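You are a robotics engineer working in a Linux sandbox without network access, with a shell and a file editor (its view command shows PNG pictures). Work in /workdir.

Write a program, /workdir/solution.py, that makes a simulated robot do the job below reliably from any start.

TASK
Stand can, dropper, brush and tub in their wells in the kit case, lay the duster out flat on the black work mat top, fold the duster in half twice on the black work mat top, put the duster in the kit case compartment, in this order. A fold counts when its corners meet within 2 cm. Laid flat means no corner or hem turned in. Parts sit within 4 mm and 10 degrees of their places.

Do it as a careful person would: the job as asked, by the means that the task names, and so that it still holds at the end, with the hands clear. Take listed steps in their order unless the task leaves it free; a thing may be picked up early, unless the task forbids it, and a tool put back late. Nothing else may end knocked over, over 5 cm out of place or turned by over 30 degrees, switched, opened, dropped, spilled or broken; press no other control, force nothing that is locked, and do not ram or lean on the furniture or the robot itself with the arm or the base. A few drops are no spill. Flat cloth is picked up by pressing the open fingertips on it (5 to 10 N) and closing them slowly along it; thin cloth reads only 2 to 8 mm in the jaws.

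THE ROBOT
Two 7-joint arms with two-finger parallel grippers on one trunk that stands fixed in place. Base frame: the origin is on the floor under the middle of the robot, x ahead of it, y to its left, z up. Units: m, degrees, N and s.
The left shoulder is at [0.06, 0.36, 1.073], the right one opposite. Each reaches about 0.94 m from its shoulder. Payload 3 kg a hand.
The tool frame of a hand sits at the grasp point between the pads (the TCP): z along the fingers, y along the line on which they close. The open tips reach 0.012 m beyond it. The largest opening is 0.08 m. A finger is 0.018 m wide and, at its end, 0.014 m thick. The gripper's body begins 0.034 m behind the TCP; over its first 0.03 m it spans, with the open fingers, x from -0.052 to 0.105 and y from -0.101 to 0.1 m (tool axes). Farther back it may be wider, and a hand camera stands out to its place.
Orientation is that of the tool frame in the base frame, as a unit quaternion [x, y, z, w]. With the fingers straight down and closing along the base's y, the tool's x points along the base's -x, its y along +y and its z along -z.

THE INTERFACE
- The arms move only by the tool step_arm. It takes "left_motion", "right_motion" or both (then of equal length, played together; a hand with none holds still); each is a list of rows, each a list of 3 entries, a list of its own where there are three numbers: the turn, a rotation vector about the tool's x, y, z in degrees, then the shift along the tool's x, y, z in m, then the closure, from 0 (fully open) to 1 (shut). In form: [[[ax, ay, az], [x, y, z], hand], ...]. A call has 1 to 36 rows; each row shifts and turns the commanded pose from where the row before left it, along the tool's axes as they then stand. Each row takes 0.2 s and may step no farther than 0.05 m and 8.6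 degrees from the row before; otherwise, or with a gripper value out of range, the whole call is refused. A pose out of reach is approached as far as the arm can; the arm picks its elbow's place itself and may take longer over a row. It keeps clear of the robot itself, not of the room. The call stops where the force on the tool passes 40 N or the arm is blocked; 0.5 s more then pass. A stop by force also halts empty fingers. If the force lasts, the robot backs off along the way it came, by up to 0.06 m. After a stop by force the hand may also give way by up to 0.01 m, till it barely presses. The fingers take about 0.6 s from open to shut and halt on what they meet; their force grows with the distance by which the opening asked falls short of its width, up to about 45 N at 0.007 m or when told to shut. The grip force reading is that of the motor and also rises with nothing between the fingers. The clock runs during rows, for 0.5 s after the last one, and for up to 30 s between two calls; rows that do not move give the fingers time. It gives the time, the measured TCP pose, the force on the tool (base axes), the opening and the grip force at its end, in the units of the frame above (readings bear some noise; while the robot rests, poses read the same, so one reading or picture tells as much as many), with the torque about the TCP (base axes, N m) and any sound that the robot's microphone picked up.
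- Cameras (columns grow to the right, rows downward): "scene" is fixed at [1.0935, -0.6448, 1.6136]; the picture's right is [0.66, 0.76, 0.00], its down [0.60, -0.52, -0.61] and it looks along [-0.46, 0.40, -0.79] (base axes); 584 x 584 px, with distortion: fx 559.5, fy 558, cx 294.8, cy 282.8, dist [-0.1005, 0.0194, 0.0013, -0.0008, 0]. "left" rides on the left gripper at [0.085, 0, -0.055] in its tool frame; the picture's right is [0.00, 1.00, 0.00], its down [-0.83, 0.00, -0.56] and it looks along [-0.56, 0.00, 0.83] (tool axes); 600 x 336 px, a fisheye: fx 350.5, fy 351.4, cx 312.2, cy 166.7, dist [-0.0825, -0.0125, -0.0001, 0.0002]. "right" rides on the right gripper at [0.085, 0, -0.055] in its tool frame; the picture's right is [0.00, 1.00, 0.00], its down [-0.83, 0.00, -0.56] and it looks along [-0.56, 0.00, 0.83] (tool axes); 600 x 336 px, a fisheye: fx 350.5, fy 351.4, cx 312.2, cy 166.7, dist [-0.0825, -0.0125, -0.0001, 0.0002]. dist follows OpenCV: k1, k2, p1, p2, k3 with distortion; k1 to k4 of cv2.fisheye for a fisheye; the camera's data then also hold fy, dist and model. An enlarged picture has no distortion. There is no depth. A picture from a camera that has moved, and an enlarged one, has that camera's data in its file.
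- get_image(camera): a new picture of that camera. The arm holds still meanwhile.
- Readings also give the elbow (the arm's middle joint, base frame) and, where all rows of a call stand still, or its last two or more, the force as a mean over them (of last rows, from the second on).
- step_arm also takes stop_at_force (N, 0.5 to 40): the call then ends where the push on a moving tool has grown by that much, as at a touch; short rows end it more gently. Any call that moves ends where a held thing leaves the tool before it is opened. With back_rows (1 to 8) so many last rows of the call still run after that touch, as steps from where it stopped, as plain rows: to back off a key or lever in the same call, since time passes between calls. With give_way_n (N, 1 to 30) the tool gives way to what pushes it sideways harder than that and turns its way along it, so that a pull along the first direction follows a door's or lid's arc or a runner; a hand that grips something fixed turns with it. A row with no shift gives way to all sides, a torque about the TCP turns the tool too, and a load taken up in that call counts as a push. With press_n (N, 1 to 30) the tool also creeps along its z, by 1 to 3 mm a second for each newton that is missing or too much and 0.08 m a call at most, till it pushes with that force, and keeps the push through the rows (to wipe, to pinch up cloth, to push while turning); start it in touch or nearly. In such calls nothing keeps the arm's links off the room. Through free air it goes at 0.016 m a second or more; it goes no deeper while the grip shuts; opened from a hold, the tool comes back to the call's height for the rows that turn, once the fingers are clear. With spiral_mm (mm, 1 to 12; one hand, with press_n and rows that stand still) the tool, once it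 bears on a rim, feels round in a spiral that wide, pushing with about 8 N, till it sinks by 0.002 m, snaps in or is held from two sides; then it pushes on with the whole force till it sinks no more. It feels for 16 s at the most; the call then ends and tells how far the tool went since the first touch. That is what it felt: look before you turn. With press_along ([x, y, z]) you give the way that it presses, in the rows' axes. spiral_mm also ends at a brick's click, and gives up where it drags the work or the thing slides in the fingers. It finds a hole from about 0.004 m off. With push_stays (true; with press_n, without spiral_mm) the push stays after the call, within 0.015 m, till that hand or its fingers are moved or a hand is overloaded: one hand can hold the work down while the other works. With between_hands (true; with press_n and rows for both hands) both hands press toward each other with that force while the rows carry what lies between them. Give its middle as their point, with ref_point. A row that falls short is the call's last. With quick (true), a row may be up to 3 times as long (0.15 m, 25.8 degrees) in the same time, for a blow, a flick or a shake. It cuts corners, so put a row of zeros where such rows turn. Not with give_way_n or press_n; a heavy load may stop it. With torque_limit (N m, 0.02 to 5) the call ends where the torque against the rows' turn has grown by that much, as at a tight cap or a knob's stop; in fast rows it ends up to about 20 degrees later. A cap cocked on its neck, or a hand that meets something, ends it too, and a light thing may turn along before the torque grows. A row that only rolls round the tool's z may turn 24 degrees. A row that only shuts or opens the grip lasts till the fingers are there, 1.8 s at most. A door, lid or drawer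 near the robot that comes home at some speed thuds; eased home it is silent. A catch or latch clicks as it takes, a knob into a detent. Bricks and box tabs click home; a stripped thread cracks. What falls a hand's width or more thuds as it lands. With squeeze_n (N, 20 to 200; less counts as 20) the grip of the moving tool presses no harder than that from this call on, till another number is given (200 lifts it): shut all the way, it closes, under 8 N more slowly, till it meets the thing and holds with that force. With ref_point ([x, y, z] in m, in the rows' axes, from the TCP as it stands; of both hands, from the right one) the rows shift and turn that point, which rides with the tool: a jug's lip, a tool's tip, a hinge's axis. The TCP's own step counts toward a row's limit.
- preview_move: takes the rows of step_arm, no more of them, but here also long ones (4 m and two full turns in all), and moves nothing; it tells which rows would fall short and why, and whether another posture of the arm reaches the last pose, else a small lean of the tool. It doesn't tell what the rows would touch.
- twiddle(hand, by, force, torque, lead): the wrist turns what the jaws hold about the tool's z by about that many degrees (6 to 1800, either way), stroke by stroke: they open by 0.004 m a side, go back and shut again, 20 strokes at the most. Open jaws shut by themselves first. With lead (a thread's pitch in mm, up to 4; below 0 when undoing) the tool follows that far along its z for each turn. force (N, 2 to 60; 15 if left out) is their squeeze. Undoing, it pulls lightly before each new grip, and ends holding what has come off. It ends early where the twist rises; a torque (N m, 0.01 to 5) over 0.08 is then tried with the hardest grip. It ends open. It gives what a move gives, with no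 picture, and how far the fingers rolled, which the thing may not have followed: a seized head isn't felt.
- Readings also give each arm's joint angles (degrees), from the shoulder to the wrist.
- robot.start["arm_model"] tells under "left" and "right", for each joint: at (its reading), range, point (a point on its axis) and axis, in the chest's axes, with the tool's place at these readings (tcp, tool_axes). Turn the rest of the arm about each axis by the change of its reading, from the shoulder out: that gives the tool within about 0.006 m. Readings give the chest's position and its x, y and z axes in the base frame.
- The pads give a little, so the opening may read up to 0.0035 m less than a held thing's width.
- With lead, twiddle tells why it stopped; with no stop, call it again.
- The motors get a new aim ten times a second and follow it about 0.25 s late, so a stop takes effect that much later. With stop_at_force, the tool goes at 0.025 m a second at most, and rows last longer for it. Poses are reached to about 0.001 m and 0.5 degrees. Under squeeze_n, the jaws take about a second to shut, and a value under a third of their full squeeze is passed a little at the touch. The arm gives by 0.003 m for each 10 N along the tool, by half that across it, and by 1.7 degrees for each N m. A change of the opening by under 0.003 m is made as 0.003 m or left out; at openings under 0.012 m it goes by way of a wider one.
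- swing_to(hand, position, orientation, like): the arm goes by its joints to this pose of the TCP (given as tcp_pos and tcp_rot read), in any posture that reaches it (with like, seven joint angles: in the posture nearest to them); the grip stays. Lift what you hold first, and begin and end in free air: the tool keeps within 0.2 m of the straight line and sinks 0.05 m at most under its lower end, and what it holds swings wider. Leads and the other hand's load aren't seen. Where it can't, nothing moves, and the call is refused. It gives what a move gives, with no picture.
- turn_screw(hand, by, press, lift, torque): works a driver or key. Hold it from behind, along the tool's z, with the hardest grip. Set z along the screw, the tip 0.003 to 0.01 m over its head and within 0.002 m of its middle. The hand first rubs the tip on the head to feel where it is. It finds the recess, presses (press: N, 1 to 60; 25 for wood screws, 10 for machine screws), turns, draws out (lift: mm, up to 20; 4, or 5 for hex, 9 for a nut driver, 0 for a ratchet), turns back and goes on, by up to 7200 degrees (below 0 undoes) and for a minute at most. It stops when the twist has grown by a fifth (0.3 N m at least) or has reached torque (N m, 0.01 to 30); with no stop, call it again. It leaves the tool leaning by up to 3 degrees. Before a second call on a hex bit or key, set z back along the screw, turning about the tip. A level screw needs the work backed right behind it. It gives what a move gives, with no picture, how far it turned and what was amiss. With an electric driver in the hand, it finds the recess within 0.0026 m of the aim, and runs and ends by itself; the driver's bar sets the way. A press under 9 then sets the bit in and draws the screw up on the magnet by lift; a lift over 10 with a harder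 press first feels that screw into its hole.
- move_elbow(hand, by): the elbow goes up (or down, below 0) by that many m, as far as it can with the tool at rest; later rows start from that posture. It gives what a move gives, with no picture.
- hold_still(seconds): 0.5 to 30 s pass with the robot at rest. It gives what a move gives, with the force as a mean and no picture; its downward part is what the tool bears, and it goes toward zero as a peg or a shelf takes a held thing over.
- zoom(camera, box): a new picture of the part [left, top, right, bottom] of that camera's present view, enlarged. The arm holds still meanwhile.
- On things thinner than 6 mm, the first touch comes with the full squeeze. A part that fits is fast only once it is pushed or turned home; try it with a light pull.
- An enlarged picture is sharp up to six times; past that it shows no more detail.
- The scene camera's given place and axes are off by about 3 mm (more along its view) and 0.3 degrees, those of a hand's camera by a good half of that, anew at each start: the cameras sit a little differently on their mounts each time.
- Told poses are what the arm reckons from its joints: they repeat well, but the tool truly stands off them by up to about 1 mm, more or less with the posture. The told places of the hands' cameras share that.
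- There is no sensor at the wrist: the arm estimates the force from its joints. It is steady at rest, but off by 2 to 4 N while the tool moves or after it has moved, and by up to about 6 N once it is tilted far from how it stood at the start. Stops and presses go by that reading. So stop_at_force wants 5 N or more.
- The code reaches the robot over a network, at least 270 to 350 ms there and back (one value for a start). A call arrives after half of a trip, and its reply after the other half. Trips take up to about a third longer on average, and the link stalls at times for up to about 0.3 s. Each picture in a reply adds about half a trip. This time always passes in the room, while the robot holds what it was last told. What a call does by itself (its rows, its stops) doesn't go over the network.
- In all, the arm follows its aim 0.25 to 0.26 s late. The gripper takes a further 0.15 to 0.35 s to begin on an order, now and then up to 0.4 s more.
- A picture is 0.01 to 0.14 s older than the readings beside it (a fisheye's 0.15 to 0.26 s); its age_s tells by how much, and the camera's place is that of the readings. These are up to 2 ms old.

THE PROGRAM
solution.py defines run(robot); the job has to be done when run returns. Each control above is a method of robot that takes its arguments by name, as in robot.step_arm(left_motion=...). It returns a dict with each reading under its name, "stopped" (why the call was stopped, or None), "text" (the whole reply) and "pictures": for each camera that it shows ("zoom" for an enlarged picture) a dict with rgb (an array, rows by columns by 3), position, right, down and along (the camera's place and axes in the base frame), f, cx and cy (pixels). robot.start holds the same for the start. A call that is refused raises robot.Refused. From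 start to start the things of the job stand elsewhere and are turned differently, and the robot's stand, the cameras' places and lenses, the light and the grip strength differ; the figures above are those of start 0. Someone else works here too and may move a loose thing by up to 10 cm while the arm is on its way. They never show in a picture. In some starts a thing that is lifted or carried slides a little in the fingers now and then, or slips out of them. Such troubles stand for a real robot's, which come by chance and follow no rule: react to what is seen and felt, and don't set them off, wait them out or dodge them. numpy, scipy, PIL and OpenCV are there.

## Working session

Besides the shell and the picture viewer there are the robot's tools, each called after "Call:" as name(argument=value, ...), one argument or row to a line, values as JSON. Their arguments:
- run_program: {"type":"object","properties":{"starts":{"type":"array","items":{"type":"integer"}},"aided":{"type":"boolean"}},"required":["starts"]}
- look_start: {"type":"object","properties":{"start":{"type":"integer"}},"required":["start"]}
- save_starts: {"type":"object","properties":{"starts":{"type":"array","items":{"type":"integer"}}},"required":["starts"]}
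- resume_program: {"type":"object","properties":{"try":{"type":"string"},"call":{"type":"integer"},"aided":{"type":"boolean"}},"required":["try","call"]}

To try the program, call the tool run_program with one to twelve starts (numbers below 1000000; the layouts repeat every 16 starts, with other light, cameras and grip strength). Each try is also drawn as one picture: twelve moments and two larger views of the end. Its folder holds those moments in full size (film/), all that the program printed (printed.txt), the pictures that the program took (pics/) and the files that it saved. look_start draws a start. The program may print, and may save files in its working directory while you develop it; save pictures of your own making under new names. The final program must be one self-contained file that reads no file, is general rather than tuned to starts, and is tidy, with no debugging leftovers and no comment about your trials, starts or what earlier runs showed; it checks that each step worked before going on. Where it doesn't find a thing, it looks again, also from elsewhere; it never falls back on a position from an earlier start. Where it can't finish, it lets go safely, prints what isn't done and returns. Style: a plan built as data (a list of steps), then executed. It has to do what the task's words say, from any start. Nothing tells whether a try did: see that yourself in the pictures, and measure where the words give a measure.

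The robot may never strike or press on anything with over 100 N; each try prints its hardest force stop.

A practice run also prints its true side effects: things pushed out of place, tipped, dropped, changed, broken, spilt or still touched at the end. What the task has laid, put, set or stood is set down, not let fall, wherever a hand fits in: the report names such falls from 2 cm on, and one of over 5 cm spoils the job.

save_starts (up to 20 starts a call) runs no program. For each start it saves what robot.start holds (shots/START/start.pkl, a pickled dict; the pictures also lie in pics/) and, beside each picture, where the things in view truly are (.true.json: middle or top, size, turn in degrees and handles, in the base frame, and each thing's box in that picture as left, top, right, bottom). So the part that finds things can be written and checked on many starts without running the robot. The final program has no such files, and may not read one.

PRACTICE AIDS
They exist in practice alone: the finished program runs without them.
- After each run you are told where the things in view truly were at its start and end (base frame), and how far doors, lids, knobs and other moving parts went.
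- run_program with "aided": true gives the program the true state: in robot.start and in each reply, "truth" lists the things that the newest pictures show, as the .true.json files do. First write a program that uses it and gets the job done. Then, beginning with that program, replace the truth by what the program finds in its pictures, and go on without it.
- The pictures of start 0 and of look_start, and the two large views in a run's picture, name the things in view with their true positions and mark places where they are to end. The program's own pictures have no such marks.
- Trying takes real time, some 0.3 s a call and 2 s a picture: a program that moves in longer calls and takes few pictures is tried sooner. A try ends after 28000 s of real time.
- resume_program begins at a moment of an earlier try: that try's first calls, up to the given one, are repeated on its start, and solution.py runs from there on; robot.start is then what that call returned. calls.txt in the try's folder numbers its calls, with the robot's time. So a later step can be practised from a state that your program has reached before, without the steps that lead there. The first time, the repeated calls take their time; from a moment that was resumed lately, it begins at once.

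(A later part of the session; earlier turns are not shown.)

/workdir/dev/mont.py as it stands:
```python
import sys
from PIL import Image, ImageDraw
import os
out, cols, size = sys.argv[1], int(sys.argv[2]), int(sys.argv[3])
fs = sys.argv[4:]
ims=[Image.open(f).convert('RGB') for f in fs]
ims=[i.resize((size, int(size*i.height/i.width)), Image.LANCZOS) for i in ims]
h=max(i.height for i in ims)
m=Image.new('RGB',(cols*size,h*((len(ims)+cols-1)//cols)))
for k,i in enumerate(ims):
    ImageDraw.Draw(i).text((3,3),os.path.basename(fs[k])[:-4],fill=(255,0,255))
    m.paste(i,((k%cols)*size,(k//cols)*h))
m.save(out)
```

Call:
run_program(
  starts=[2,3,5,7,8,11],
  aided=true,
)

```text
start 2: the program ran to its end; ended at 161 s after 96 calls; force stops 0; side effects: ck duster is still touched; picture: runs/010_start2/film.png
truly, at the start (base frame, m): spray can middle [0.912, -0.381, 0.794], turned 56.0 degrees; oil dropper middle [0.584, -0.354, 0.777], turned -126.0 degrees; dusting brush middle [0.648, -0.38, 0.785], turned 71.0 degrees; swab tub middle [0.821, -0.34, 0.779], turned -124.0 degrees; duster middle [0.682, 0.126, 0.756], its own corners [[0.601, 0.22, 0.746], [0.575, 0.038, 0.745], [0.785, 0.032, 0.745], [0.793, 0.213, 0.745]], 53% lying open; black work mat top top [0.73, -0.145, 0.742], turned -90.0 degrees; kit case compartment top [0.675, -0.517, 0.744], turned -90.0 degrees; rag dish middle [0.685, 0.125, 0.751], turned -92.0 degrees; new battery middle [0.62, 0.288, 0.771], turned -82.0 degrees; thick lens middle [0.718, 0.36, 0.85], turned -90.0 degrees; reflector cup middle [0.718, 0.36, 0.833], turned -90.0 degrees; lantern head middle [0.718, 0.36, 0.825], turned -90.0 degrees; scrap tray middle [0.862, 0.26, 0.755], turned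 -90.0 degrees; lantern body middle [0.718, 0.36, 0.769], turned -90.0 degrees; kit case middle [0.71, -0.517, 0.757], turned -90.0 degrees
truly, at the end (base frame, m): spray can middle [0.799, -0.445, 0.798], turned 56.0 degrees; oil dropper middle [0.799, -0.491, 0.781], turned -58.0 degrees; dusting brush middle [0.8, -0.531, 0.789], turned 101.0 degrees; swab tub middle [0.799, -0.584, 0.783], turned -94.0 degrees; duster middle [0.698, -0.151, 0.744], its own corners [[0.572, -0.019, 0.743], [0.578, -0.284, 0.743], [0.826, -0.281, 0.748], [0.818, -0.015, 0.743]], 94% lying open; black work mat top top [0.73, -0.145, 0.742], turned -90.0 degrees; kit case compartment top [0.675, -0.517, 0.744], turned -90.0 degrees; rag dish middle [0.685, 0.125, 0.751], turned -92.0 degrees; kit case middle [0.71, -0.517, 0.757], turned -90.0 degrees; new battery middle [0.62, 0.288, 0.771], turned -82.0 degrees; scrap tray middle [0.862, 0.26, 0.755], turned -90.0 degrees; lantern body middle [0.718, 0.36, 0.769], turned -90.0 degrees; lantern head middle [0.718, 0.36, 0.825], turned -90.0 degrees; thick lens middle [0.718, 0.36, 0.85], turned -90.0 degrees
FAIL Trouble('stopped in row 10 (right hand): the held thing left the tool; the commanded pose is now the measured one')

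start 3: the program ran to its end; ended at 201 s after 106 calls; force stops 0; side effects: none; picture: runs/010_start3/film.png
truly, at the start (base frame, m): spray can middle [0.933, -0.355, 0.794], turned -153.0 degrees; oil dropper middle [0.583, -0.359, 0.777], turned -29.0 degrees; dusting brush middle [0.645, -0.38, 0.785], turned -97.0 degrees; swab tub middle [0.722, -0.35, 0.779], turned -81.0 degrees; duster middle [0.676, 0.133, 0.756], its own corners [[0.591, 0.223, 0.746], [0.574, 0.04, 0.745], [0.784, 0.044, 0.745], [0.783, 0.225, 0.745]], 55% lying open; black work mat top top [0.73, -0.145, 0.742], turned -90.0 degrees; kit case compartment top [0.675, -0.517, 0.744], turned -90.0 degrees; rag dish middle [0.679, 0.133, 0.751], turned -89.0 degrees; thick lens middle [0.718, 0.36, 0.85], turned -90.0 degrees; new battery middle [0.62, 0.288, 0.771], turned -82.0 degrees; reflector cup middle [0.718, 0.36, 0.833], turned -90.0 degrees; lantern head middle [0.718, 0.36, 0.825], turned -90.0 degrees; light puck middle [0.718, 0.36, 0.826], turned -90.0 degrees; kit case middle [0.71, -0.517, 0.757], turned -90.0 degrees; lantern body middle [0.718, 0.36, 0.769], turned -90.0 degrees; scrap tray middle [0.862, 0.26, 0.755], turned -90.0 degrees
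truly, at the end (base frame, m): spray can middle [0.801, -0.445, 0.798], turned -153.0 degrees; swab tub middle [0.801, -0.584, 0.783], turned -42.0 degrees; duster middle [0.697, -0.151, 0.744], its own corners [[0.59, -0.015, 0.745], [0.582, -0.282, 0.745], [0.821, -0.282, 0.749], [0.817, -0.014, 0.743]], 91% lying open; black work mat top top [0.73, -0.145, 0.742], turned -90.0 degrees; kit case compartment top [0.676, -0.517, 0.744], turned -90.0 degrees; rag dish middle [0.679, 0.132, 0.751], turned -89.0 degrees; kit case middle [0.711, -0.517, 0.757], turned -90.0 degrees; scrap tray middle [0.862, 0.26, 0.755], turned -90.0 degrees; new battery middle [0.62, 0.288, 0.771], turned -82.0 degrees; reflector cup middle [0.718, 0.36, 0.833], turned -90.0 degrees; lantern head middle [0.718, 0.36, 0.825], turned -90.0 degrees; light puck middle [0.718, 0.36, 0.826], turned -90.0 degrees; thick lens middle [0.718, 0.36, 0.85], turned -90.0 degrees; lantern body middle [0.718, 0.36, 0.769], turned -90.0 degrees
FAIL Trouble('the left arm fell short')

start 5: the program ran to its end; ended at 112 s after 71 calls; force stops 0; side effects: ck brush is still touched; ck duster is still touched; picture: runs/010_start5/film.png
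truly, at the start (base frame, m): spray can middle [0.881, -0.376, 0.794], turned 160.0 degrees; oil dropper middle [0.586, -0.354, 0.777], turned 40.0 degrees; dusting brush middle [0.667, -0.329, 0.786], turned -104.0 degrees; swab tub middle [0.732, -0.362, 0.779], turned -95.0 degrees; duster middle [0.668, 0.14, 0.756], its own corners [[0.582, 0.23, 0.746], [0.566, 0.047, 0.745], [0.776, 0.052, 0.745], [0.774, 0.233, 0.745]], 54% lying open; black work mat top top [0.73, -0.145, 0.742], turned -90.0 degrees; kit case compartment top [0.675, -0.517, 0.744], turned -90.0 degrees; rag dish middle [0.67, 0.14, 0.751], turned -89.0 degrees; new battery middle [0.62, 0.288, 0.771], turned -82.0 degrees; thick lens middle [0.718, 0.36, 0.85], turned -90.0 degrees; reflector cup middle [0.718, 0.36, 0.833], turned -90.0 degrees; lantern head middle [0.718, 0.36, 0.825], turned -90.0 degrees; kit case middle [0.71, -0.517, 0.757], turned -90.0 degrees
truly, at the end (base frame, m): spray can middle [0.799, -0.445, 0.798], turned 159.0 degrees; dusting brush middle [0.589, 0.078, 0.767], turned 9.0 degrees; swab tub middle [0.732, -0.362, 0.779], turned -95.0 degrees; duster middle [0.668, 0.141, 0.756], its own corners [[0.582, 0.23, 0.746], [0.565, 0.056, 0.745], [0.776, 0.052, 0.745], [0.774, 0.233, 0.745]], 53% lying open; black work mat top top [0.73, -0.145, 0.742], turned -90.0 degrees; kit case compartment top [0.676, -0.516, 0.744], turned -90.0 degrees; new battery middle [0.62, 0.288, 0.771], turned -82.0 degrees; rag dish middle [0.67, 0.14, 0.751], turned -89.0 degrees; lantern body middle [0.718, 0.36, 0.769], turned -90.0 degrees; lantern head middle [0.718, 0.36, 0.825], turned -90.0 degrees; reflector cup middle [0.718, 0.36, 0.833], turned -90.0 degrees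; thick lens middle [0.718, 0.36, 0.85], turned -90.0 degrees; scrap tray middle [0.862, 0.26, 0.755], turned -90.0 degrees; dead battery middle [0.85, 0.47, 0.771], turned -90.0 degrees
FAIL Trouble('the brush does not go into its well')
FAIL Trouble('the right arm fell short')

start 7: the program ran to its end; ended at 139 s after 78 calls; force stops 0; side effects: ck duster is still touched; picture: runs/010_start7/film.png
truly, at the start (base frame, m): spray can middle [0.898, -0.437, 0.794], turned -59.0 degrees; oil dropper middle [0.555, -0.325, 0.777], turned 127.0 degrees; dusting brush middle [0.614, -0.372, 0.785], turned -38.0 degrees; swab tub middle [0.821, -0.338, 0.779], turned 123.0 degrees; duster middle [0.67, 0.126, 0.756], its own corners [[0.59, 0.221, 0.746], [0.562, 0.039, 0.745], [0.772, 0.032, 0.745], [0.782, 0.213, 0.745]], 54% lying open; black work mat top top [0.73, -0.145, 0.742], turned -90.0 degrees; kit case compartment top [0.675, -0.517, 0.744], turned -90.0 degrees; rag dish middle [0.672, 0.126, 0.751], turned -92.0 degrees; thick lens middle [0.718, 0.36, 0.85], turned -90.0 degrees; reflector cup middle [0.718, 0.36, 0.833], turned -90.0 degrees; lantern head middle [0.718, 0.36, 0.825], turned -90.0 degrees; new battery middle [0.62, 0.288, 0.771], turned -82.0 degrees; lantern body middle [0.718, 0.36, 0.769], turned -90.0 degrees; scrap tray middle [0.862, 0.26, 0.755], turned -90.0 degrees; kit case middle [0.71, -0.517, 0.757], turned -90.0 degrees
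truly, at the end (base frame, m): spray can middle [0.8, -0.444, 0.798], turned -59.0 degrees; oil dropper middle [0.799, -0.49, 0.781], turned -172.0 degrees; dusting brush middle [0.799, -0.532, 0.789], turned -5.0 degrees; swab tub middle [0.801, -0.584, 0.783], turned 152.0 degrees; duster middle [0.669, 0.126, 0.755], its own corners [[0.593, 0.221, 0.75], [0.562, 0.039, 0.745], [0.773, 0.032, 0.745], [0.782, 0.213, 0.745]], 53% lying open; black work mat top top [0.73, -0.145, 0.742], turned -90.0 degrees; kit case compartment top [0.675, -0.517, 0.744], turned -90.0 degrees; new battery middle [0.62, 0.288, 0.771], turned -82.0 degrees; rag dish middle [0.672, 0.126, 0.751], turned -92.0 degrees; lantern body middle [0.718, 0.36, 0.769], turned -90.0 degrees; lantern head middle [0.718, 0.36, 0.825], turned -90.0 degrees; reflector cup middle [0.718, 0.36, 0.833], turned -90.0 degrees; thick lens middle [0.718, 0.36, 0.85], turned -90.0 degrees; scrap tray middle [0.862, 0.26, 0.755], turned -90.0 degrees; dead battery middle [0.85, 0.47, 0.771], turned -90.0 degrees
FAIL Trouble('stopped in row 9 (right hand): the held thing left the tool; the commanded pose is now the measured one')

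start 8: the program ran to its end; ended at 140 s after 90 calls; force stops 1, the hardest at 40 N; side effects: ck swabs is still touched; picture: runs/010_start8/film.png
truly, at the start (base frame, m): spray can middle [0.843, -0.365, 0.794], turned -91.0 degrees; oil dropper middle [0.934, -0.328, 0.777], turned 92.0 degrees; dusting brush middle [0.694, -0.348, 0.785], turned 26.0 degrees; swab tub middle [0.785, -0.347, 0.779], turned -89.0 degrees; duster middle [0.676, 0.14, 0.756], its own corners [[0.595, 0.234, 0.746], [0.568, 0.053, 0.745], [0.778, 0.045, 0.745], [0.787, 0.226, 0.745]], 54% lying open; black work mat top top [0.73, -0.145, 0.742], turned -90.0 degrees; kit case compartment top [0.675, -0.517, 0.744], turned -90.0 degrees; rag dish middle [0.678, 0.139, 0.751], turned -92.0 degrees; new battery middle [0.62, 0.288, 0.771], turned -82.0 degrees; thick lens middle [0.718, 0.36, 0.85], turned -90.0 degrees; lantern head middle [0.718, 0.36, 0.825], turned -90.0 degrees; lantern body middle [0.718, 0.36, 0.769], turned -90.0 degrees
truly, at the end (base frame, m): spray can middle [0.798, -0.441, 0.798], turned -98.0 degrees; oil dropper middle [0.799, -0.487, 0.781], turned 143.0 degrees; dusting brush middle [0.8, -0.528, 0.789], turned 55.0 degrees; swab tub middle [0.603, 0.072, 0.785], turned -55.0 degrees; duster middle [0.675, 0.137, 0.756], its own corners [[0.593, 0.231, 0.745], [0.568, 0.05, 0.745], [0.78, 0.045, 0.745], [0.786, 0.224, 0.748]], 54% lying open; black work mat top top [0.73, -0.145, 0.742], turned -90.0 degrees; kit case compartment top [0.675, -0.515, 0.744], turned -89.0 degrees; new battery middle [0.62, 0.288, 0.771], turned -82.0 degrees; rag dish middle [0.677, 0.137, 0.751], turned -92.0 degrees; lantern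 body middle [0.718, 0.36, 0.769], turned -90.0 degrees; lantern head middle [0.718, 0.36, 0.825], turned -90.0 degrees; reflector cup middle [0.718, 0.36, 0.833], turned -90.0 degrees; thick lens middle [0.718, 0.36, 0.85], turned -90.0 degrees; scrap tray middle [0.862, 0.26, 0.755], turned -90.0 degrees; dead battery middle [0.85, 0.47, 0.771], turned -90.0 degrees
FAIL Trouble('the tub does not go into its well')
FAIL Trouble('stopped in row 5 (right hand): the force on the tool passed its limit at 40 N (the readings are from after the stop); the commanded pose is now the measured one')

start 11: the program ran to its end; ended at 63 s after 41 calls; force stops 1, the hardest at 40 N; side effects: ck spray is still touched; picture: runs/010_start11/film.png
truly, at the start (base frame, m): spray can middle [0.803, -0.343, 0.794], turned 94.0 degrees; oil dropper middle [0.587, -0.369, 0.777], turned 26.0 degrees; dusting brush middle [0.918, -0.423, 0.785], turned -123.0 degrees; swab tub middle [0.673, -0.356, 0.779], turned 119.0 degrees; duster middle [0.677, 0.127, 0.756], its own corners [[0.593, 0.219, 0.746], [0.572, 0.036, 0.745], [0.783, 0.037, 0.745], [0.785, 0.218, 0.745]], 52% lying open; black work mat top top [0.73, -0.145, 0.742], turned -90.0 degrees; kit case compartment top [0.675, -0.517, 0.744], turned -90.0 degrees; rag dish middle [0.679, 0.127, 0.751], turned -90.0 degrees; new battery middle [0.62, 0.288, 0.771], turned -82.0 degrees; kit case middle [0.71, -0.517, 0.757], turned -90.0 degrees; thick lens middle [0.718, 0.36, 0.85], turned -90.0 degrees; reflector cup middle [0.718, 0.36, 0.833], turned -90.0 degrees; lantern head middle [0.718, 0.36, 0.825], turned -90.0 degrees; scrap tray middle [0.862, 0.26, 0.755], turned -90.0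 degrees; sponge middle [0.2, -0.67, 0.776]; lantern body middle [0.718, 0.36, 0.769], turned -90.0 degrees
truly, at the end (base frame, m): spray can middle [0.611, 0.057, 0.8], turned 169.0 degrees; oil dropper middle [0.587, -0.369, 0.777], turned 26.0 degrees; dusting brush middle [0.918, -0.423, 0.785], turned -123.0 degrees; swab tub middle [0.673, -0.356, 0.779], turned 119.0 degrees; duster middle [0.677, 0.127, 0.756], its own corners [[0.593, 0.219, 0.746], [0.572, 0.036, 0.745], [0.783, 0.037, 0.745], [0.785, 0.218, 0.746]], 52% lying open; black work mat top top [0.73, -0.145, 0.742], turned -90.0 degrees; kit case compartment top [0.677, -0.517, 0.744], turned -90.0 degrees; new battery middle [0.62, 0.288, 0.771], turned -82.0 degrees; rag dish middle [0.679, 0.127, 0.751], turned -90.0 degrees; lantern head middle [0.718, 0.36, 0.825], turned -90.0 degrees; reflector cup middle [0.718, 0.36, 0.833], turned -90.0 degrees; thick lens middle [0.718, 0.36, 0.85], turned -90.0 degrees; lantern body middle [0.718, 0.36, 0.769], turned -90.0 degrees; scrap tray middle [0.862, 0.26, 0.755], turned -90.0 degrees; dead battery middle [0.85, 0.47, 0.771], turned -90.0 degrees
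FAIL Trouble('the can does not go into its well')
FAIL Trouble('stopped in row 5 (right hand): the force on the tool passed its limit at 40 N (the readings are from after the stop); the commanded pose is now the measured one')
```

```bash
cd /workdir; for d in runs/010_*; do echo $d; grep -E "STOP|DUSTER|Trouble|Error" $d/log.txt | grep -v "row 1[01] (right hand): touch" | cut -c1-190; done
```

```text
runs/010_start11
#24 t=40.5 real=62 r10,stop_at_force=7 STOP row 4 (right hand): touch  | r [0.7977, -0.4438, 0.862] F[0.3, -0.7, 1.1] w0.0365 g22.7
#28 t=45.0 real=71 r10,stop_at_force=7 STOP row 4 (right hand): touch  | r [0.7993, -0.4442, 0.8634] F[0.5, -0.3, 2.2] w0.0365 g23.3
#32 t=49.6 real=79 r10,stop_at_force=7 STOP row 5 (right hand): touch  | r [0.7984, -0.444, 0.8617] F[0.7, -0.2, -0.6] w0.0365 g23.7
#36 t=54.3 real=87 r10,stop_at_force=7 STOP row 4 (right hand): touch  | r [0.799, -0.4446, 0.862] F[0.2, -0.2, 0.0] w0.0365 g23.4
    raise Trouble(f"the {part.name} does not go into its well")
<run_path>.Trouble: the can does not go into its well
   DUSTER dish [[0.593, 0.219, 0.746], [0.572, 0.036, 0.745], [0.783, 0.037, 0.745], [0.785, 0.218, 0.745]] open 0.52 top 0.79 
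#41 t=62.5 real=104 l5,r5 STOP row 5 (right hand): the force on the tool passed its limit at 40 N (the readings are from after the stop); the commanded pose is now the measured one  | l [0.6
    raise Trouble(stopped)
<run_path>.Trouble: stopped in row 5 (right hand): the force on the tool passed its limit at 40 N (the readings are from after the stop); the commanded pose is now the measured one
runs/010_start2
   DUSTER dish [[0.601, 0.22, 0.746], [0.575, 0.038, 0.745], [0.785, 0.032, 0.745], [0.793, 0.213, 0.745]] open 0.53 top 0.79 
   DUSTER released [[0.597, -0.024, 0.748], [0.59, -0.28, 0.75], [0.826, -0.281, 0.748], [0.816, -0.015, 0.743]] open 0.87 top 0.764 
   DUSTER dragged [[0.575, -0.018, 0.745], [0.581, -0.285, 0.744], [0.826, -0.281, 0.748], [0.818, -0.015, 0.743]] open 0.94 top 0.757 
#96 t=161.1 real=279 l13,r13,press_n=7 STOP row 10 (right hand): the held thing left the tool; the commanded pose is now the measured one  | l [0.5836, -0.0286, 0.7561] F[-1.6, 0.4, 1.0] w0.
    raise Trouble(stopped)
<run_path>.Trouble: stopped in row 10 (right hand): the held thing left the tool; the commanded pose is now the measured one
runs/010_start3
#54 t=93.8 real=142 r10,stop_at_force=7 STOP row 3 (right hand): touch  | r [0.7982, -0.533, 0.8473] F[0.8, 0.8, -0.8] w0.0262 g27.8
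   DUSTER dish [[0.591, 0.223, 0.746], [0.574, 0.04, 0.745], [0.784, 0.044, 0.745], [0.783, 0.225, 0.745]] open 0.55 top 0.79 
   DUSTER released [[0.595, -0.02, 0.749], [0.59, -0.282, 0.747], [0.83, -0.275, 0.749], [0.817, -0.009, 0.743]] open 0.89 top 0.764 
   DUSTER dragged [[0.595, -0.02, 0.749], [0.59, -0.283, 0.746], [0.83, -0.275, 0.749], [0.817, -0.009, 0.743]] open 0.89 top 0.764 
   DUSTER pinched [[0.59, -0.015, 0.745], [0.582, -0.282, 0.745], [0.821, -0.282, 0.749], [0.817, -0.014, 0.743]] open 0.91 top 0.759 
   DUSTER lifted [[0.59, -0.015, 0.745], [0.582, -0.282, 0.745], [0.821, -0.282, 0.749], [0.817, -0.014, 0.743]] open 0.91 top 0.759 
    raise Trouble(stopped)
<run_path>.Trouble: the left arm fell short
runs/010_start5
#54 t=88.7 real=136 r10,stop_at_force=7 STOP row 4 (right hand): touch  | r [0.802, -0.5293, 0.8476] F[-0.8, -1.7, 0.3] w0.0265 g25.0
#58 t=93.5 real=144 r10,stop_at_force=7 STOP row 4 (right hand): touch  | r [0.8022, -0.5297, 0.8479] F[-0.9, -1.1, 0.9] w0.0265 g25.2
#62 t=98.0 real=151 r10,stop_at_force=7 STOP row 4 (right hand): touch  | r [0.8032, -0.5288, 0.8482] F[-0.9, -1.6, 1.5] w0.0265 g25.2
#66 t=102.9 real=159 r10,stop_at_force=7 STOP row 4 (right hand): touch  | r [0.8021, -0.5299, 0.8478] F[-1.1, -1.3, 0.3] w0.0265 g25.3
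    raise Trouble(f"the {part.name} does not go into its well")
<run_path>.Trouble: the brush does not go into its well
   DUSTER dish [[0.582, 0.23, 0.746], [0.566, 0.047, 0.745], [0.776, 0.052, 0.745], [0.774, 0.233, 0.745]] open 0.54 top 0.79 
    raise Trouble(stopped)
<run_path>.Trouble: the right arm fell short
runs/010_start7
   DUSTER dish [[0.59, 0.221, 0.746], [0.562, 0.039, 0.745], [0.772, 0.032, 0.745], [0.782, 0.213, 0.745]] open 0.54 top 0.79 
#78 t=138.9 real=212 l13,r13,press_n=7 STOP row 9 (right hand): the held thing left the tool; the commanded pose is now the measured one  | l [0.5979, 0.2045, 0.7599] F[-0.4, -0.2, 1.3] w0.0
    raise Trouble(stopped)
<run_path>.Trouble: stopped in row 9 (right hand): the held thing left the tool; the commanded pose is now the measured one
runs/010_start8
#73 t=116.6 real=176 r10,stop_at_force=7 STOP row 2 (right hand): touch  | r [0.8015, -0.5797, 0.8379] F[-0.1, -0.9, 0.5] w0.046 g44.2
#77 t=120.8 real=183 r10,stop_at_force=7 STOP row 2 (right hand): touch  | r [0.8009, -0.5802, 0.8374] F[0.3, -0.3, -0.6] w0.046 g43.8
#81 t=126.8 real=191 r10,stop_at_force=7 STOP row 4 (right hand): touch  | r [0.8017, -0.5798, 0.8376] F[0.4, -1.1, -0.2] w0.046 g43.6
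#85 t=131.1 real=199 r10,stop_at_force=7 STOP row 3 (right hand): touch  | r [0.8015, -0.5799, 0.8371] F[0.4, -1.8, 0.4] w0.046 g43.7
    raise Trouble(f"the {part.name} does not go into its well")
<run_path>.Trouble: the tub does not go into its well
   DUSTER dish [[0.595, 0.234, 0.746], [0.568, 0.053, 0.745], [0.778, 0.045, 0.745], [0.787, 0.226, 0.745]] open 0.54 top 0.79 
#90 t=140.0 real=217 l5,r5 STOP row 5 (right hand): the force on the tool passed its limit at 40 N (the readings are from after the stop); the commanded pose is now the measured one  | l [0.
    raise Trouble(stopped)
<run_path>.Trouble: stopped in row 5 (right hand): the force on the tool passed its limit at 40 N (the readings are from after the stop); the commanded pose is now the measured one
```

```bash
cd /workdir; f(){ awk "/===== $2/,/Traceback/" runs/010_start$1/log.txt | grep -E "fit_|hold|touch|mount" | awk '/fit_part/{n++; if(n>2 && (n-3)%4!=0) next} {print}' | cut -c1-230 | head -${3:-20}; }; grep -h -E "mount" runs/010_*/log.txt; echo; f 11 can; echo; f 5 brush 14; echo; f 8 tub 14
```

```text
mount [-0.00609, 0.002073, -0.004481, -0.00133, -0.001306, -0.002505]
mount [0.005091, -0.000628, -0.001977, 0.000747, -0.000101, -0.000774]
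mount [0.000398, -0.00149, -0.000206, 0.000596, 0.000568, -0.000742]
mount [0.000822, 0.001818, 0.000286, 0.000949, 0.000456, -0.001345]
mount [-0.000853, 0.003095, -0.004338, 0.00091, 0.000505, 0.001053]
mount [0.002692, 0.000747, -0.002212, 0.00063, -0.000433, 0.000794]

    fit_part can [ 0.8009 -0.3418  0.7398] [-0.   0.1] 0.92 err [-2.2  1.3 -0.2] tilt 0
    fit_part can [ 0.8009 -0.3418  0.7396] [0.  0.1] 0.93 err [-2.1  1.3 -0.4] tilt 0
    fit_part can [ 0.7996 -0.342   0.7403] [0.2 0.6] 0.94 err [-2.2  0.5  0.3] tilt 0
    fit_part can [ 0.7958 -0.4431  0.804 ] [1.6 0.7] 0.94 err [-2.8  1.6 -0. ] tilt 1
hold [[0.0004, -0.0, 0.0944], [-0.0032, 0.0, -1.0]] mis [[0.0013, -0.0007, -0.0008], [-0.0045, 0.0127, 0.0001]] slid [[0.0008, 0.0012, 0.0001], [-0.0196, -0.0061, 0.0003]]
    fit_wells [ 0.7985 -0.5152] -0.13 0.81
#24 t=40.5 real=62 r10,stop_at_force=7 STOP row 4 (right hand): touch  | r [0.7977, -0.4438, 0.862] F[0.3, -0.7, 1.1] w0.0365 g22.7
    fit_part can [ 0.797  -0.4458  0.8056] [0.  0.9] 0.96 err [-2.9  1.  -0.4] tilt 2
hold [[0.0012, 0.0012, 0.0946], [-0.0227, -0.0061, -0.9997]] mis [[0.0013, -0.0007, -0.0008], [-0.0045, 0.0127, 0.0001]] slid [[-0.0002, -0.0003, -0.0008], [0.0028, 0.0002, -0.0001]]
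    fit_wells [ 0.7989 -0.5152] -0.24 0.85
#28 t=45.0 real=71 r10,stop_at_force=7 STOP row 4 (right hand): touch  | r [0.7993, -0.4442, 0.8634] F[0.5, -0.3, 2.2] w0.0365 g23.3
    fit_part can [ 0.7966 -0.4446  0.8041] [0.6 1. ] 0.94 err [-2.8  1.3  0.1] tilt 1
hold [[0.0009, 0.0009, 0.0938], [-0.0199, -0.0059, -0.9998]] mis [[0.0013, -0.0007, -0.0008], [-0.0045, 0.0127, 0.0001]] slid [[0.0003, -0.0001, 0.001], [-0.0044, -0.0006, 0.0001]]
    fit_wells [ 0.7988 -0.5154] -0.26 0.83
#32 t=49.6 real=79 r10,stop_at_force=7 STOP row 5 (right hand): touch  | r [0.7984, -0.444, 0.8617] F[0.7, -0.2, -0.6] w0.0365 g23.7
    fit_part can [ 0.7975 -0.4452  0.8064] [-0.1  0.6] 0.98 err [-2.6  1.4  0.3] tilt 1
hold [[0.0012, 0.0008, 0.0947], [-0.0243, -0.0065, -0.9997]] mis [[0.0013, -0.0007, -0.0008], [-0.0045, 0.0127, 0.0001]] slid [[0.0002, 0.0002, 0.0002], [0.0023, 0.0021, -0.0]]
    fit_wells [ 0.7991 -0.5161] -0.43 0.83
#36 t=54.3 real=87 r10,stop_at_force=7 STOP row 4 (right hand): touch  | r [0.799, -0.4446, 0.862] F[0.2, -0.2, 0.0] w0.0365 g23.4

    fit_part brush [ 0.6684 -0.3303  0.7399] [ 0.1 -0.3] 0.51 err [ 1.4 -1.5 -1.1] tilt 5
    fit_part brush [ 0.6674 -0.3249  0.7411] [ 0.4 -5. ] 0.87 err [ 0.7  0.2 -0. ] tilt 5
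    fit_part brush [ 0.6685 -0.3261  0.7406] [ 0.6 -4. ] 0.86 err [ 2.  -0.2 -1.7] tilt 5
    fit_part brush [ 0.7945 -0.5267  0.8058] [ 3.2 -3.9] 0.86 err [1.  0.3 0.4] tilt 5
hold [[-0.0008, 0.0, 0.0778], [0.0107, -0.0, -0.9959]] mis [[-0.0009, 0.0058, 0.0005], [-0.0066, -0.0744, 0.0027]] slid [[0.002, 0.0009, -0.0012], [-0.0041, -0.0137, 0.0011]]
    fit_wells [ 0.8005 -0.5161] 0.29 0.87
#54 t=88.7 real=136 r10,stop_at_force=7 STOP row 4 (right hand): touch  | r [0.802, -0.5293, 0.8476] F[-0.8, -1.7, 0.3] w0.0265 g25.0
    fit_part brush [ 0.7964 -0.5251  0.8041] [ 3.2 -3.3] 0.88 err [-0.1  0.3  0.8] tilt 5
hold [[0.0013, 0.0009, 0.0766], [0.0066, -0.0137, -0.9948]] mis [[-0.0009, 0.0058, 0.0005], [-0.0066, -0.0744, 0.0027]] slid [[0.0003, 0.0004, -0.0001], [-0.0018, -0.0023, 0.0002]]
    fit_wells [ 0.8003 -0.516 ] 0.16 0.88
#58 t=93.5 real=144 r10,stop_at_force=7 STOP row 4 (right hand): touch  | r [0.8022, -0.5297, 0.8479] F[-0.9, -1.1, 0.9] w0.0265 g25.2
    fit_part brush [ 0.7968 -0.5255  0.8042] [ 2.9 -3.2] 0.89 err [0.1 0.  0.9] tilt 4
hold [[0.0015, 0.0013, 0.0765], [0.0048, -0.016, -0.9946]] mis [[-0.0009, 0.0058, 0.0005], [-0.0066, -0.0744, 0.0027]] slid [[0.0003, -0.0, -0.0028], [0.0006, -0.0012, 0.0001]]
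    fit_wells [ 0.8004 -0.5159] 0.3 0.87

    fit_part tub [ 0.7853 -0.3467  0.7407] [-0.1  0.1] 0.9 err [0.2 0.4 0. ] tilt 0
    fit_part tub [ 0.7853 -0.3469  0.7412] [-0.2  0.2] 0.94 err [0.1 0.2 0.5] tilt 0
    fit_part tub [ 0.7848 -0.3469  0.7414] [-0.2  0.1] 0.91 err [-0.3  0.2  0.7] tilt 0
    fit_part tub [ 0.7866 -0.343   0.7339] [-3.3 -2.8] 0.76 err [-0.6  2.1 -6.9] tilt 0
    fit_part tub [ 0.8009 -0.5788  0.7983] [-2.2 -1. ] 0.79 err [-0.6  1.5 -5.4] tilt 1
hold [[0.0003, -0.0, 0.0662], [-0.0072, 0.0, -1.0]] mis [[-0.0, 0.0011, 0.0005], [0.0012, -0.008, 0.0]] slid [[0.0015, -0.0005, -0.002], [0.0084, 0.0163, -0.0]]
    fit_wells [ 0.7987 -0.5129] 0.7 0.65
#73 t=116.6 real=176 r10,stop_at_force=7 STOP row 2 (right hand): touch  | r [0.8015, -0.5797, 0.8379] F[-0.1, -0.9, 0.5] w0.046 g44.2
    fit_part tub [ 0.8013 -0.5769  0.7909] [-2.5 -3.2] 0.8 err [ -1.4   0.9 -10.9] tilt 1
hold [[0.0018, -0.0005, 0.0642], [0.0012, 0.0163, -1.0]] mis [[-0.0, 0.0011, 0.0005], [0.0012, -0.008, 0.0]] slid [[0.0003, -0.0005, -0.0004], [0.0014, 0.0006, 0.0]]
    fit_wells [ 0.7989 -0.5131] 0.72 0.63
#77 t=120.8 real=183 r10,stop_at_force=7 STOP row 2 (right hand): touch  | r [0.8009, -0.5802, 0.8374] F[0.3, -0.3, -0.6] w0.046 g43.8
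    fit_part tub [ 0.7992 -0.5807  0.7849] [0.1 1. ] 0.77 err [ -1.7  -1.  -15.8] tilt 1
hold [[0.002, -0.001, 0.0639], [0.0026, 0.0169, -1.0]] mis [[-0.0, 0.0011, 0.0005], [0.0012, -0.008, 0.0]] slid [[-0.0007, 0.0002, 0.0001], [0.0004, 0.0012, 0.0]]
```

```bash
cd /workdir; for s in 2 3; do awk '/===== cloth/,0' runs/010_start$s/log.txt | grep "^#" | grep -v -E "get_image|zoom" | tail -n +5 | cut -c1-210; echo; done; python3 dev/mont.py /tmp/a.png 4 450 $(ls runs/010_start2/pics/*.png | tail -5) $(ls runs/010_start3/pics/*.png | tail -8 | head -7)
```

```text
#78 t=129.5 real=198 l13,r13,press_n=7   | l [0.6092, 0.2031, 0.759] F[-0.9, -3.1, 5.9] w0.0085 g13.9 | r [0.6088, 0.0568, 0.7594] F[-0.6, -1.1, 7.7] w0.0022 g21.4
#79 t=131.1 real=204 l4,r4   | l [0.6183, 0.2029, 0.8155] F[-0.4, 0.1, -1.3] w0.0083 g13.1 | r [0.6177, 0.0556, 0.8131] F[0.0, -1.8, -1.4] w0.0022 g21.0
#80 t=135.3 real=217 l16,r16   | l [0.8521, -0.0293, 1.0297] F[-0.1, -2.3, -0.5] w0.009 g14.3 | r [0.8524, -0.2606, 1.029] F[-2.1, 3.1, -0.6] w0.0022 g20.9
#81 t=139.1 real=228 l15,r15   | l [0.6339, -0.027, 0.7901] F[-0.3, -1.0, 1.5] w0.0036 g4.0 | r [0.632, -0.2608, 0.7911] F[0.1, 2.3, 2.0] w0.0022 g21.3
#82 t=141.7 real=236 l5,r5   | l [0.6372, -0.028, 0.7615] F[-2.3, -3.1, 0.4] w0.0036 g3.3 | r [0.6372, -0.2615, 0.7625] F[-1.0, 1.5, 0.5] w0.0022 g21.2
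#83 t=143.3 real=240 l4,r4   | l [0.6274, -0.028, 0.7604] F[0.4, -0.1, -0.5] w0.0295 g0.0 | r [0.6265, -0.2619, 0.7617] F[0.4, -0.6, -0.3] w0.0302 g0.0
#84 t=144.9 real=243 l3,r3   | l [0.6267, -0.0283, 0.8298] F[-1.2, -1.4, 0.2] w0.0295 g0.0 | r [0.6264, -0.2616, 0.8304] F[-0.2, 0.3, -2.0] w0.0302 g0.1
#87 t=147.9 real=249 l3,r3   | l [0.6011, -0.0387, 0.7657] F[0.0, 0.8, -1.8] w0.0 g16.4 | r [0.5941, -0.2662, 0.7652] F[-1.1, 1.6, 1.1] w0.0 g15.8
#88 t=149.7 real=254 l5,r5,press_n=4   | l [0.6014, -0.0377, 0.7559] F[1.0, -2.2, 2.1] w0.0 g16.3 | r [0.5943, -0.2662, 0.7601] F[-0.7, -0.4, 0.7] w0.0 g16.0
#89 t=151.5 real=258 l5,r5,press_n=4   | l [0.5809, -0.0321, 0.7559] F[2.2, -0.6, 1.8] w0.0 g16.1 | r [0.5824, -0.2712, 0.7559] F[1.7, 0.6, 4.8] w0.0 g15.1
#90 t=153.1 real=261 l4,r4   | l [0.5808, -0.031, 0.8571] F[-1.5, -2.8, 0.7] w0.0 g16.4 | r [0.5819, -0.2721, 0.8576] F[0.4, 0.0, -0.4] w0.0 g15.3
#94 t=156.0 real=268 l3,r3   | l [0.5832, -0.0284, 0.7643] F[-1.8, -1.3, 0.5] w0.02 g0.0 | r [0.5886, -0.2741, 0.7635] F[-1.0, -0.2, 0.4] w0.02 g0.1
#95 t=157.4 real=271 l3,r3,press_n=7   | l [0.5832, -0.0279, 0.7558] F[-0.7, -1.0, 3.0] w0.02 g0.0 | r [0.5887, -0.2757, 0.756] F[-1.3, -0.6, 0.9] w0.02 g0.0
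#96 t=161.1 real=279 l13,r13,press_n=7 STOP row 10 (right hand): the held thing left the tool; the commanded pose is now the measured one  | l [0.5836, -0.0286, 0.7561] F[-1.6, 0.4, 1.0] w0.0013 g0.5 | r [0.589

#82 t=150.5 real=237 l13,r13,press_n=7   | l [0.5994, 0.206, 0.7591] F[1.1, -0.6, 5.9] w0.0077 g15.8 | r [0.608, 0.0581, 0.7592] F[1.1, 0.2, 7.2] w0.0019 g28.3
#83 t=152.4 real=244 l4,r4   | l [0.6094, 0.2065, 0.8173] F[0.6, 0.2, 2.0] w0.0077 g15.3 | r [0.6173, 0.0577, 0.8146] F[1.9, 1.1, -1.7] w0.0019 g27.5
#84 t=157.2 real=263 l16,r16   | l [0.8513, -0.0293, 1.0299] F[1.9, -0.6, 3.4] w0.0035 g3.5 | r [0.853, -0.2599, 1.0298] F[0.8, 0.1, -0.2] w0.0019 g27.8
#85 t=161.8 real=278 l15,r15   | l [0.6314, -0.0297, 0.7891] F[1.2, 0.6, 1.5] w0.0035 g3.6 | r [0.6328, -0.262, 0.7894] F[1.5, 0.9, 0.9] w0.0019 g28.1
#86 t=163.8 real=284 l5,r5   | l [0.6373, -0.029, 0.7629] F[0.3, -1.0, 2.3] w0.0035 g3.8 | r [0.6362, -0.2602, 0.7624] F[1.5, 0.1, 0.6] w0.0019 g27.3
#87 t=166.4 real=290 l8,r8,press_n=4   | l [0.6188, -0.0289, 0.76] F[2.5, 0.1, 3.0] w0.0365 g0.1 | r [0.6196, -0.2603, 0.7568] F[3.2, 0.3, 3.2] w0.0358 g0.5
#88 t=168.1 real=294 l3,r3   | l [0.6189, -0.0288, 0.8299] F[2.8, -0.9, 2.8] w0.0365 g0.1 | r [0.6185, -0.2614, 0.8286] F[0.4, 0.2, 0.7] w0.0358 g0.0
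#91 t=171.3 real=300 l2,r2   | l [0.5991, -0.0342, 0.7653] F[1.7, -0.5, 3.6] w0.0 g19.0 | r [0.5943, -0.267, 0.7642] F[0.5, 1.0, 0.8] w0.0 g22.3
#92 t=173.2 real=303 l5,r5,press_n=4   | l [0.5991, -0.0344, 0.7642] F[2.1, 0.5, 3.2] w0.0 g19.4 | r [0.5938, -0.268, 0.7617] F[0.1, 1.3, 1.4] w0.0 g21.8
#93 t=174.8 real=306 l4,r4,press_n=4   | l [0.5809, -0.0316, 0.7632] F[-0.7, -0.7, 1.6] w0.0 g18.9 | r [0.581, -0.2716, 0.7585] F[0.6, 1.3, 0.9] w0.0 g21.8
#94 t=176.6 real=309 l4,r4   | l [0.5811, -0.0317, 0.8595] F[1.1, -0.3, 0.6] w0.0 g19.0 | r [0.5808, -0.2724, 0.8594] F[1.4, 0.7, -0.5] w0.0 g22.2
#98 t=180.1 real=317 l3,r3   | l [0.6102, -0.0302, 0.7648] F[1.5, 0.6, 2.1] w0.0198 g0.1 | r [0.6048, -0.273, 0.7643] F[1.1, 1.2, -0.5] w0.0198 g0.1
#99 t=181.6 real=320 l3,r3,press_n=7   | l [0.6099, -0.0302, 0.7602] F[1.8, 0.1, 0.9] w0.0198 g0.0 | r [0.6059, -0.2714, 0.7567] F[1.1, -0.5, 2.8] w0.0198 g0.2
#100 t=191.9 real=350 l13,r13,press_n=7   | l [0.6106, -0.0304, 0.7571] F[0.5, 0.8, 8.1] w0.0019 g0.0 | r [0.6061, -0.2712, 0.7565] F[-0.8, 0.6, 6.9] w0.0016 g0.0
#101 t=194.0 real=355 l3,r3   | l [0.61, -0.0303, 0.7929] F[1.2, -0.1, 2.0] w0.0 g21.7 | r [0.6051, -0.2719, 0.7919] F[2.0, 0.4, -1.8] w0.0 g21.5
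#104 t=197.0 real=360 l5,r5   | l [0.6195, -0.0299, 0.8819] F[0.3, 0.2, 1.3] w0.0 g22.2 | r [0.6162, -0.2711, 0.8809] F[0.6, 0.4, 0.0] w0.0 g22.1
#106 t=201.3 real=366 l20,r20   | l [0.771, -0.0233, 0.8356] F[1.3, -0.3, 2.3] w0.0 g21.8 | r [0.779, -0.2749, 0.8315] F[1.2, 0.4, 0.4] w0.0 g22.6
```

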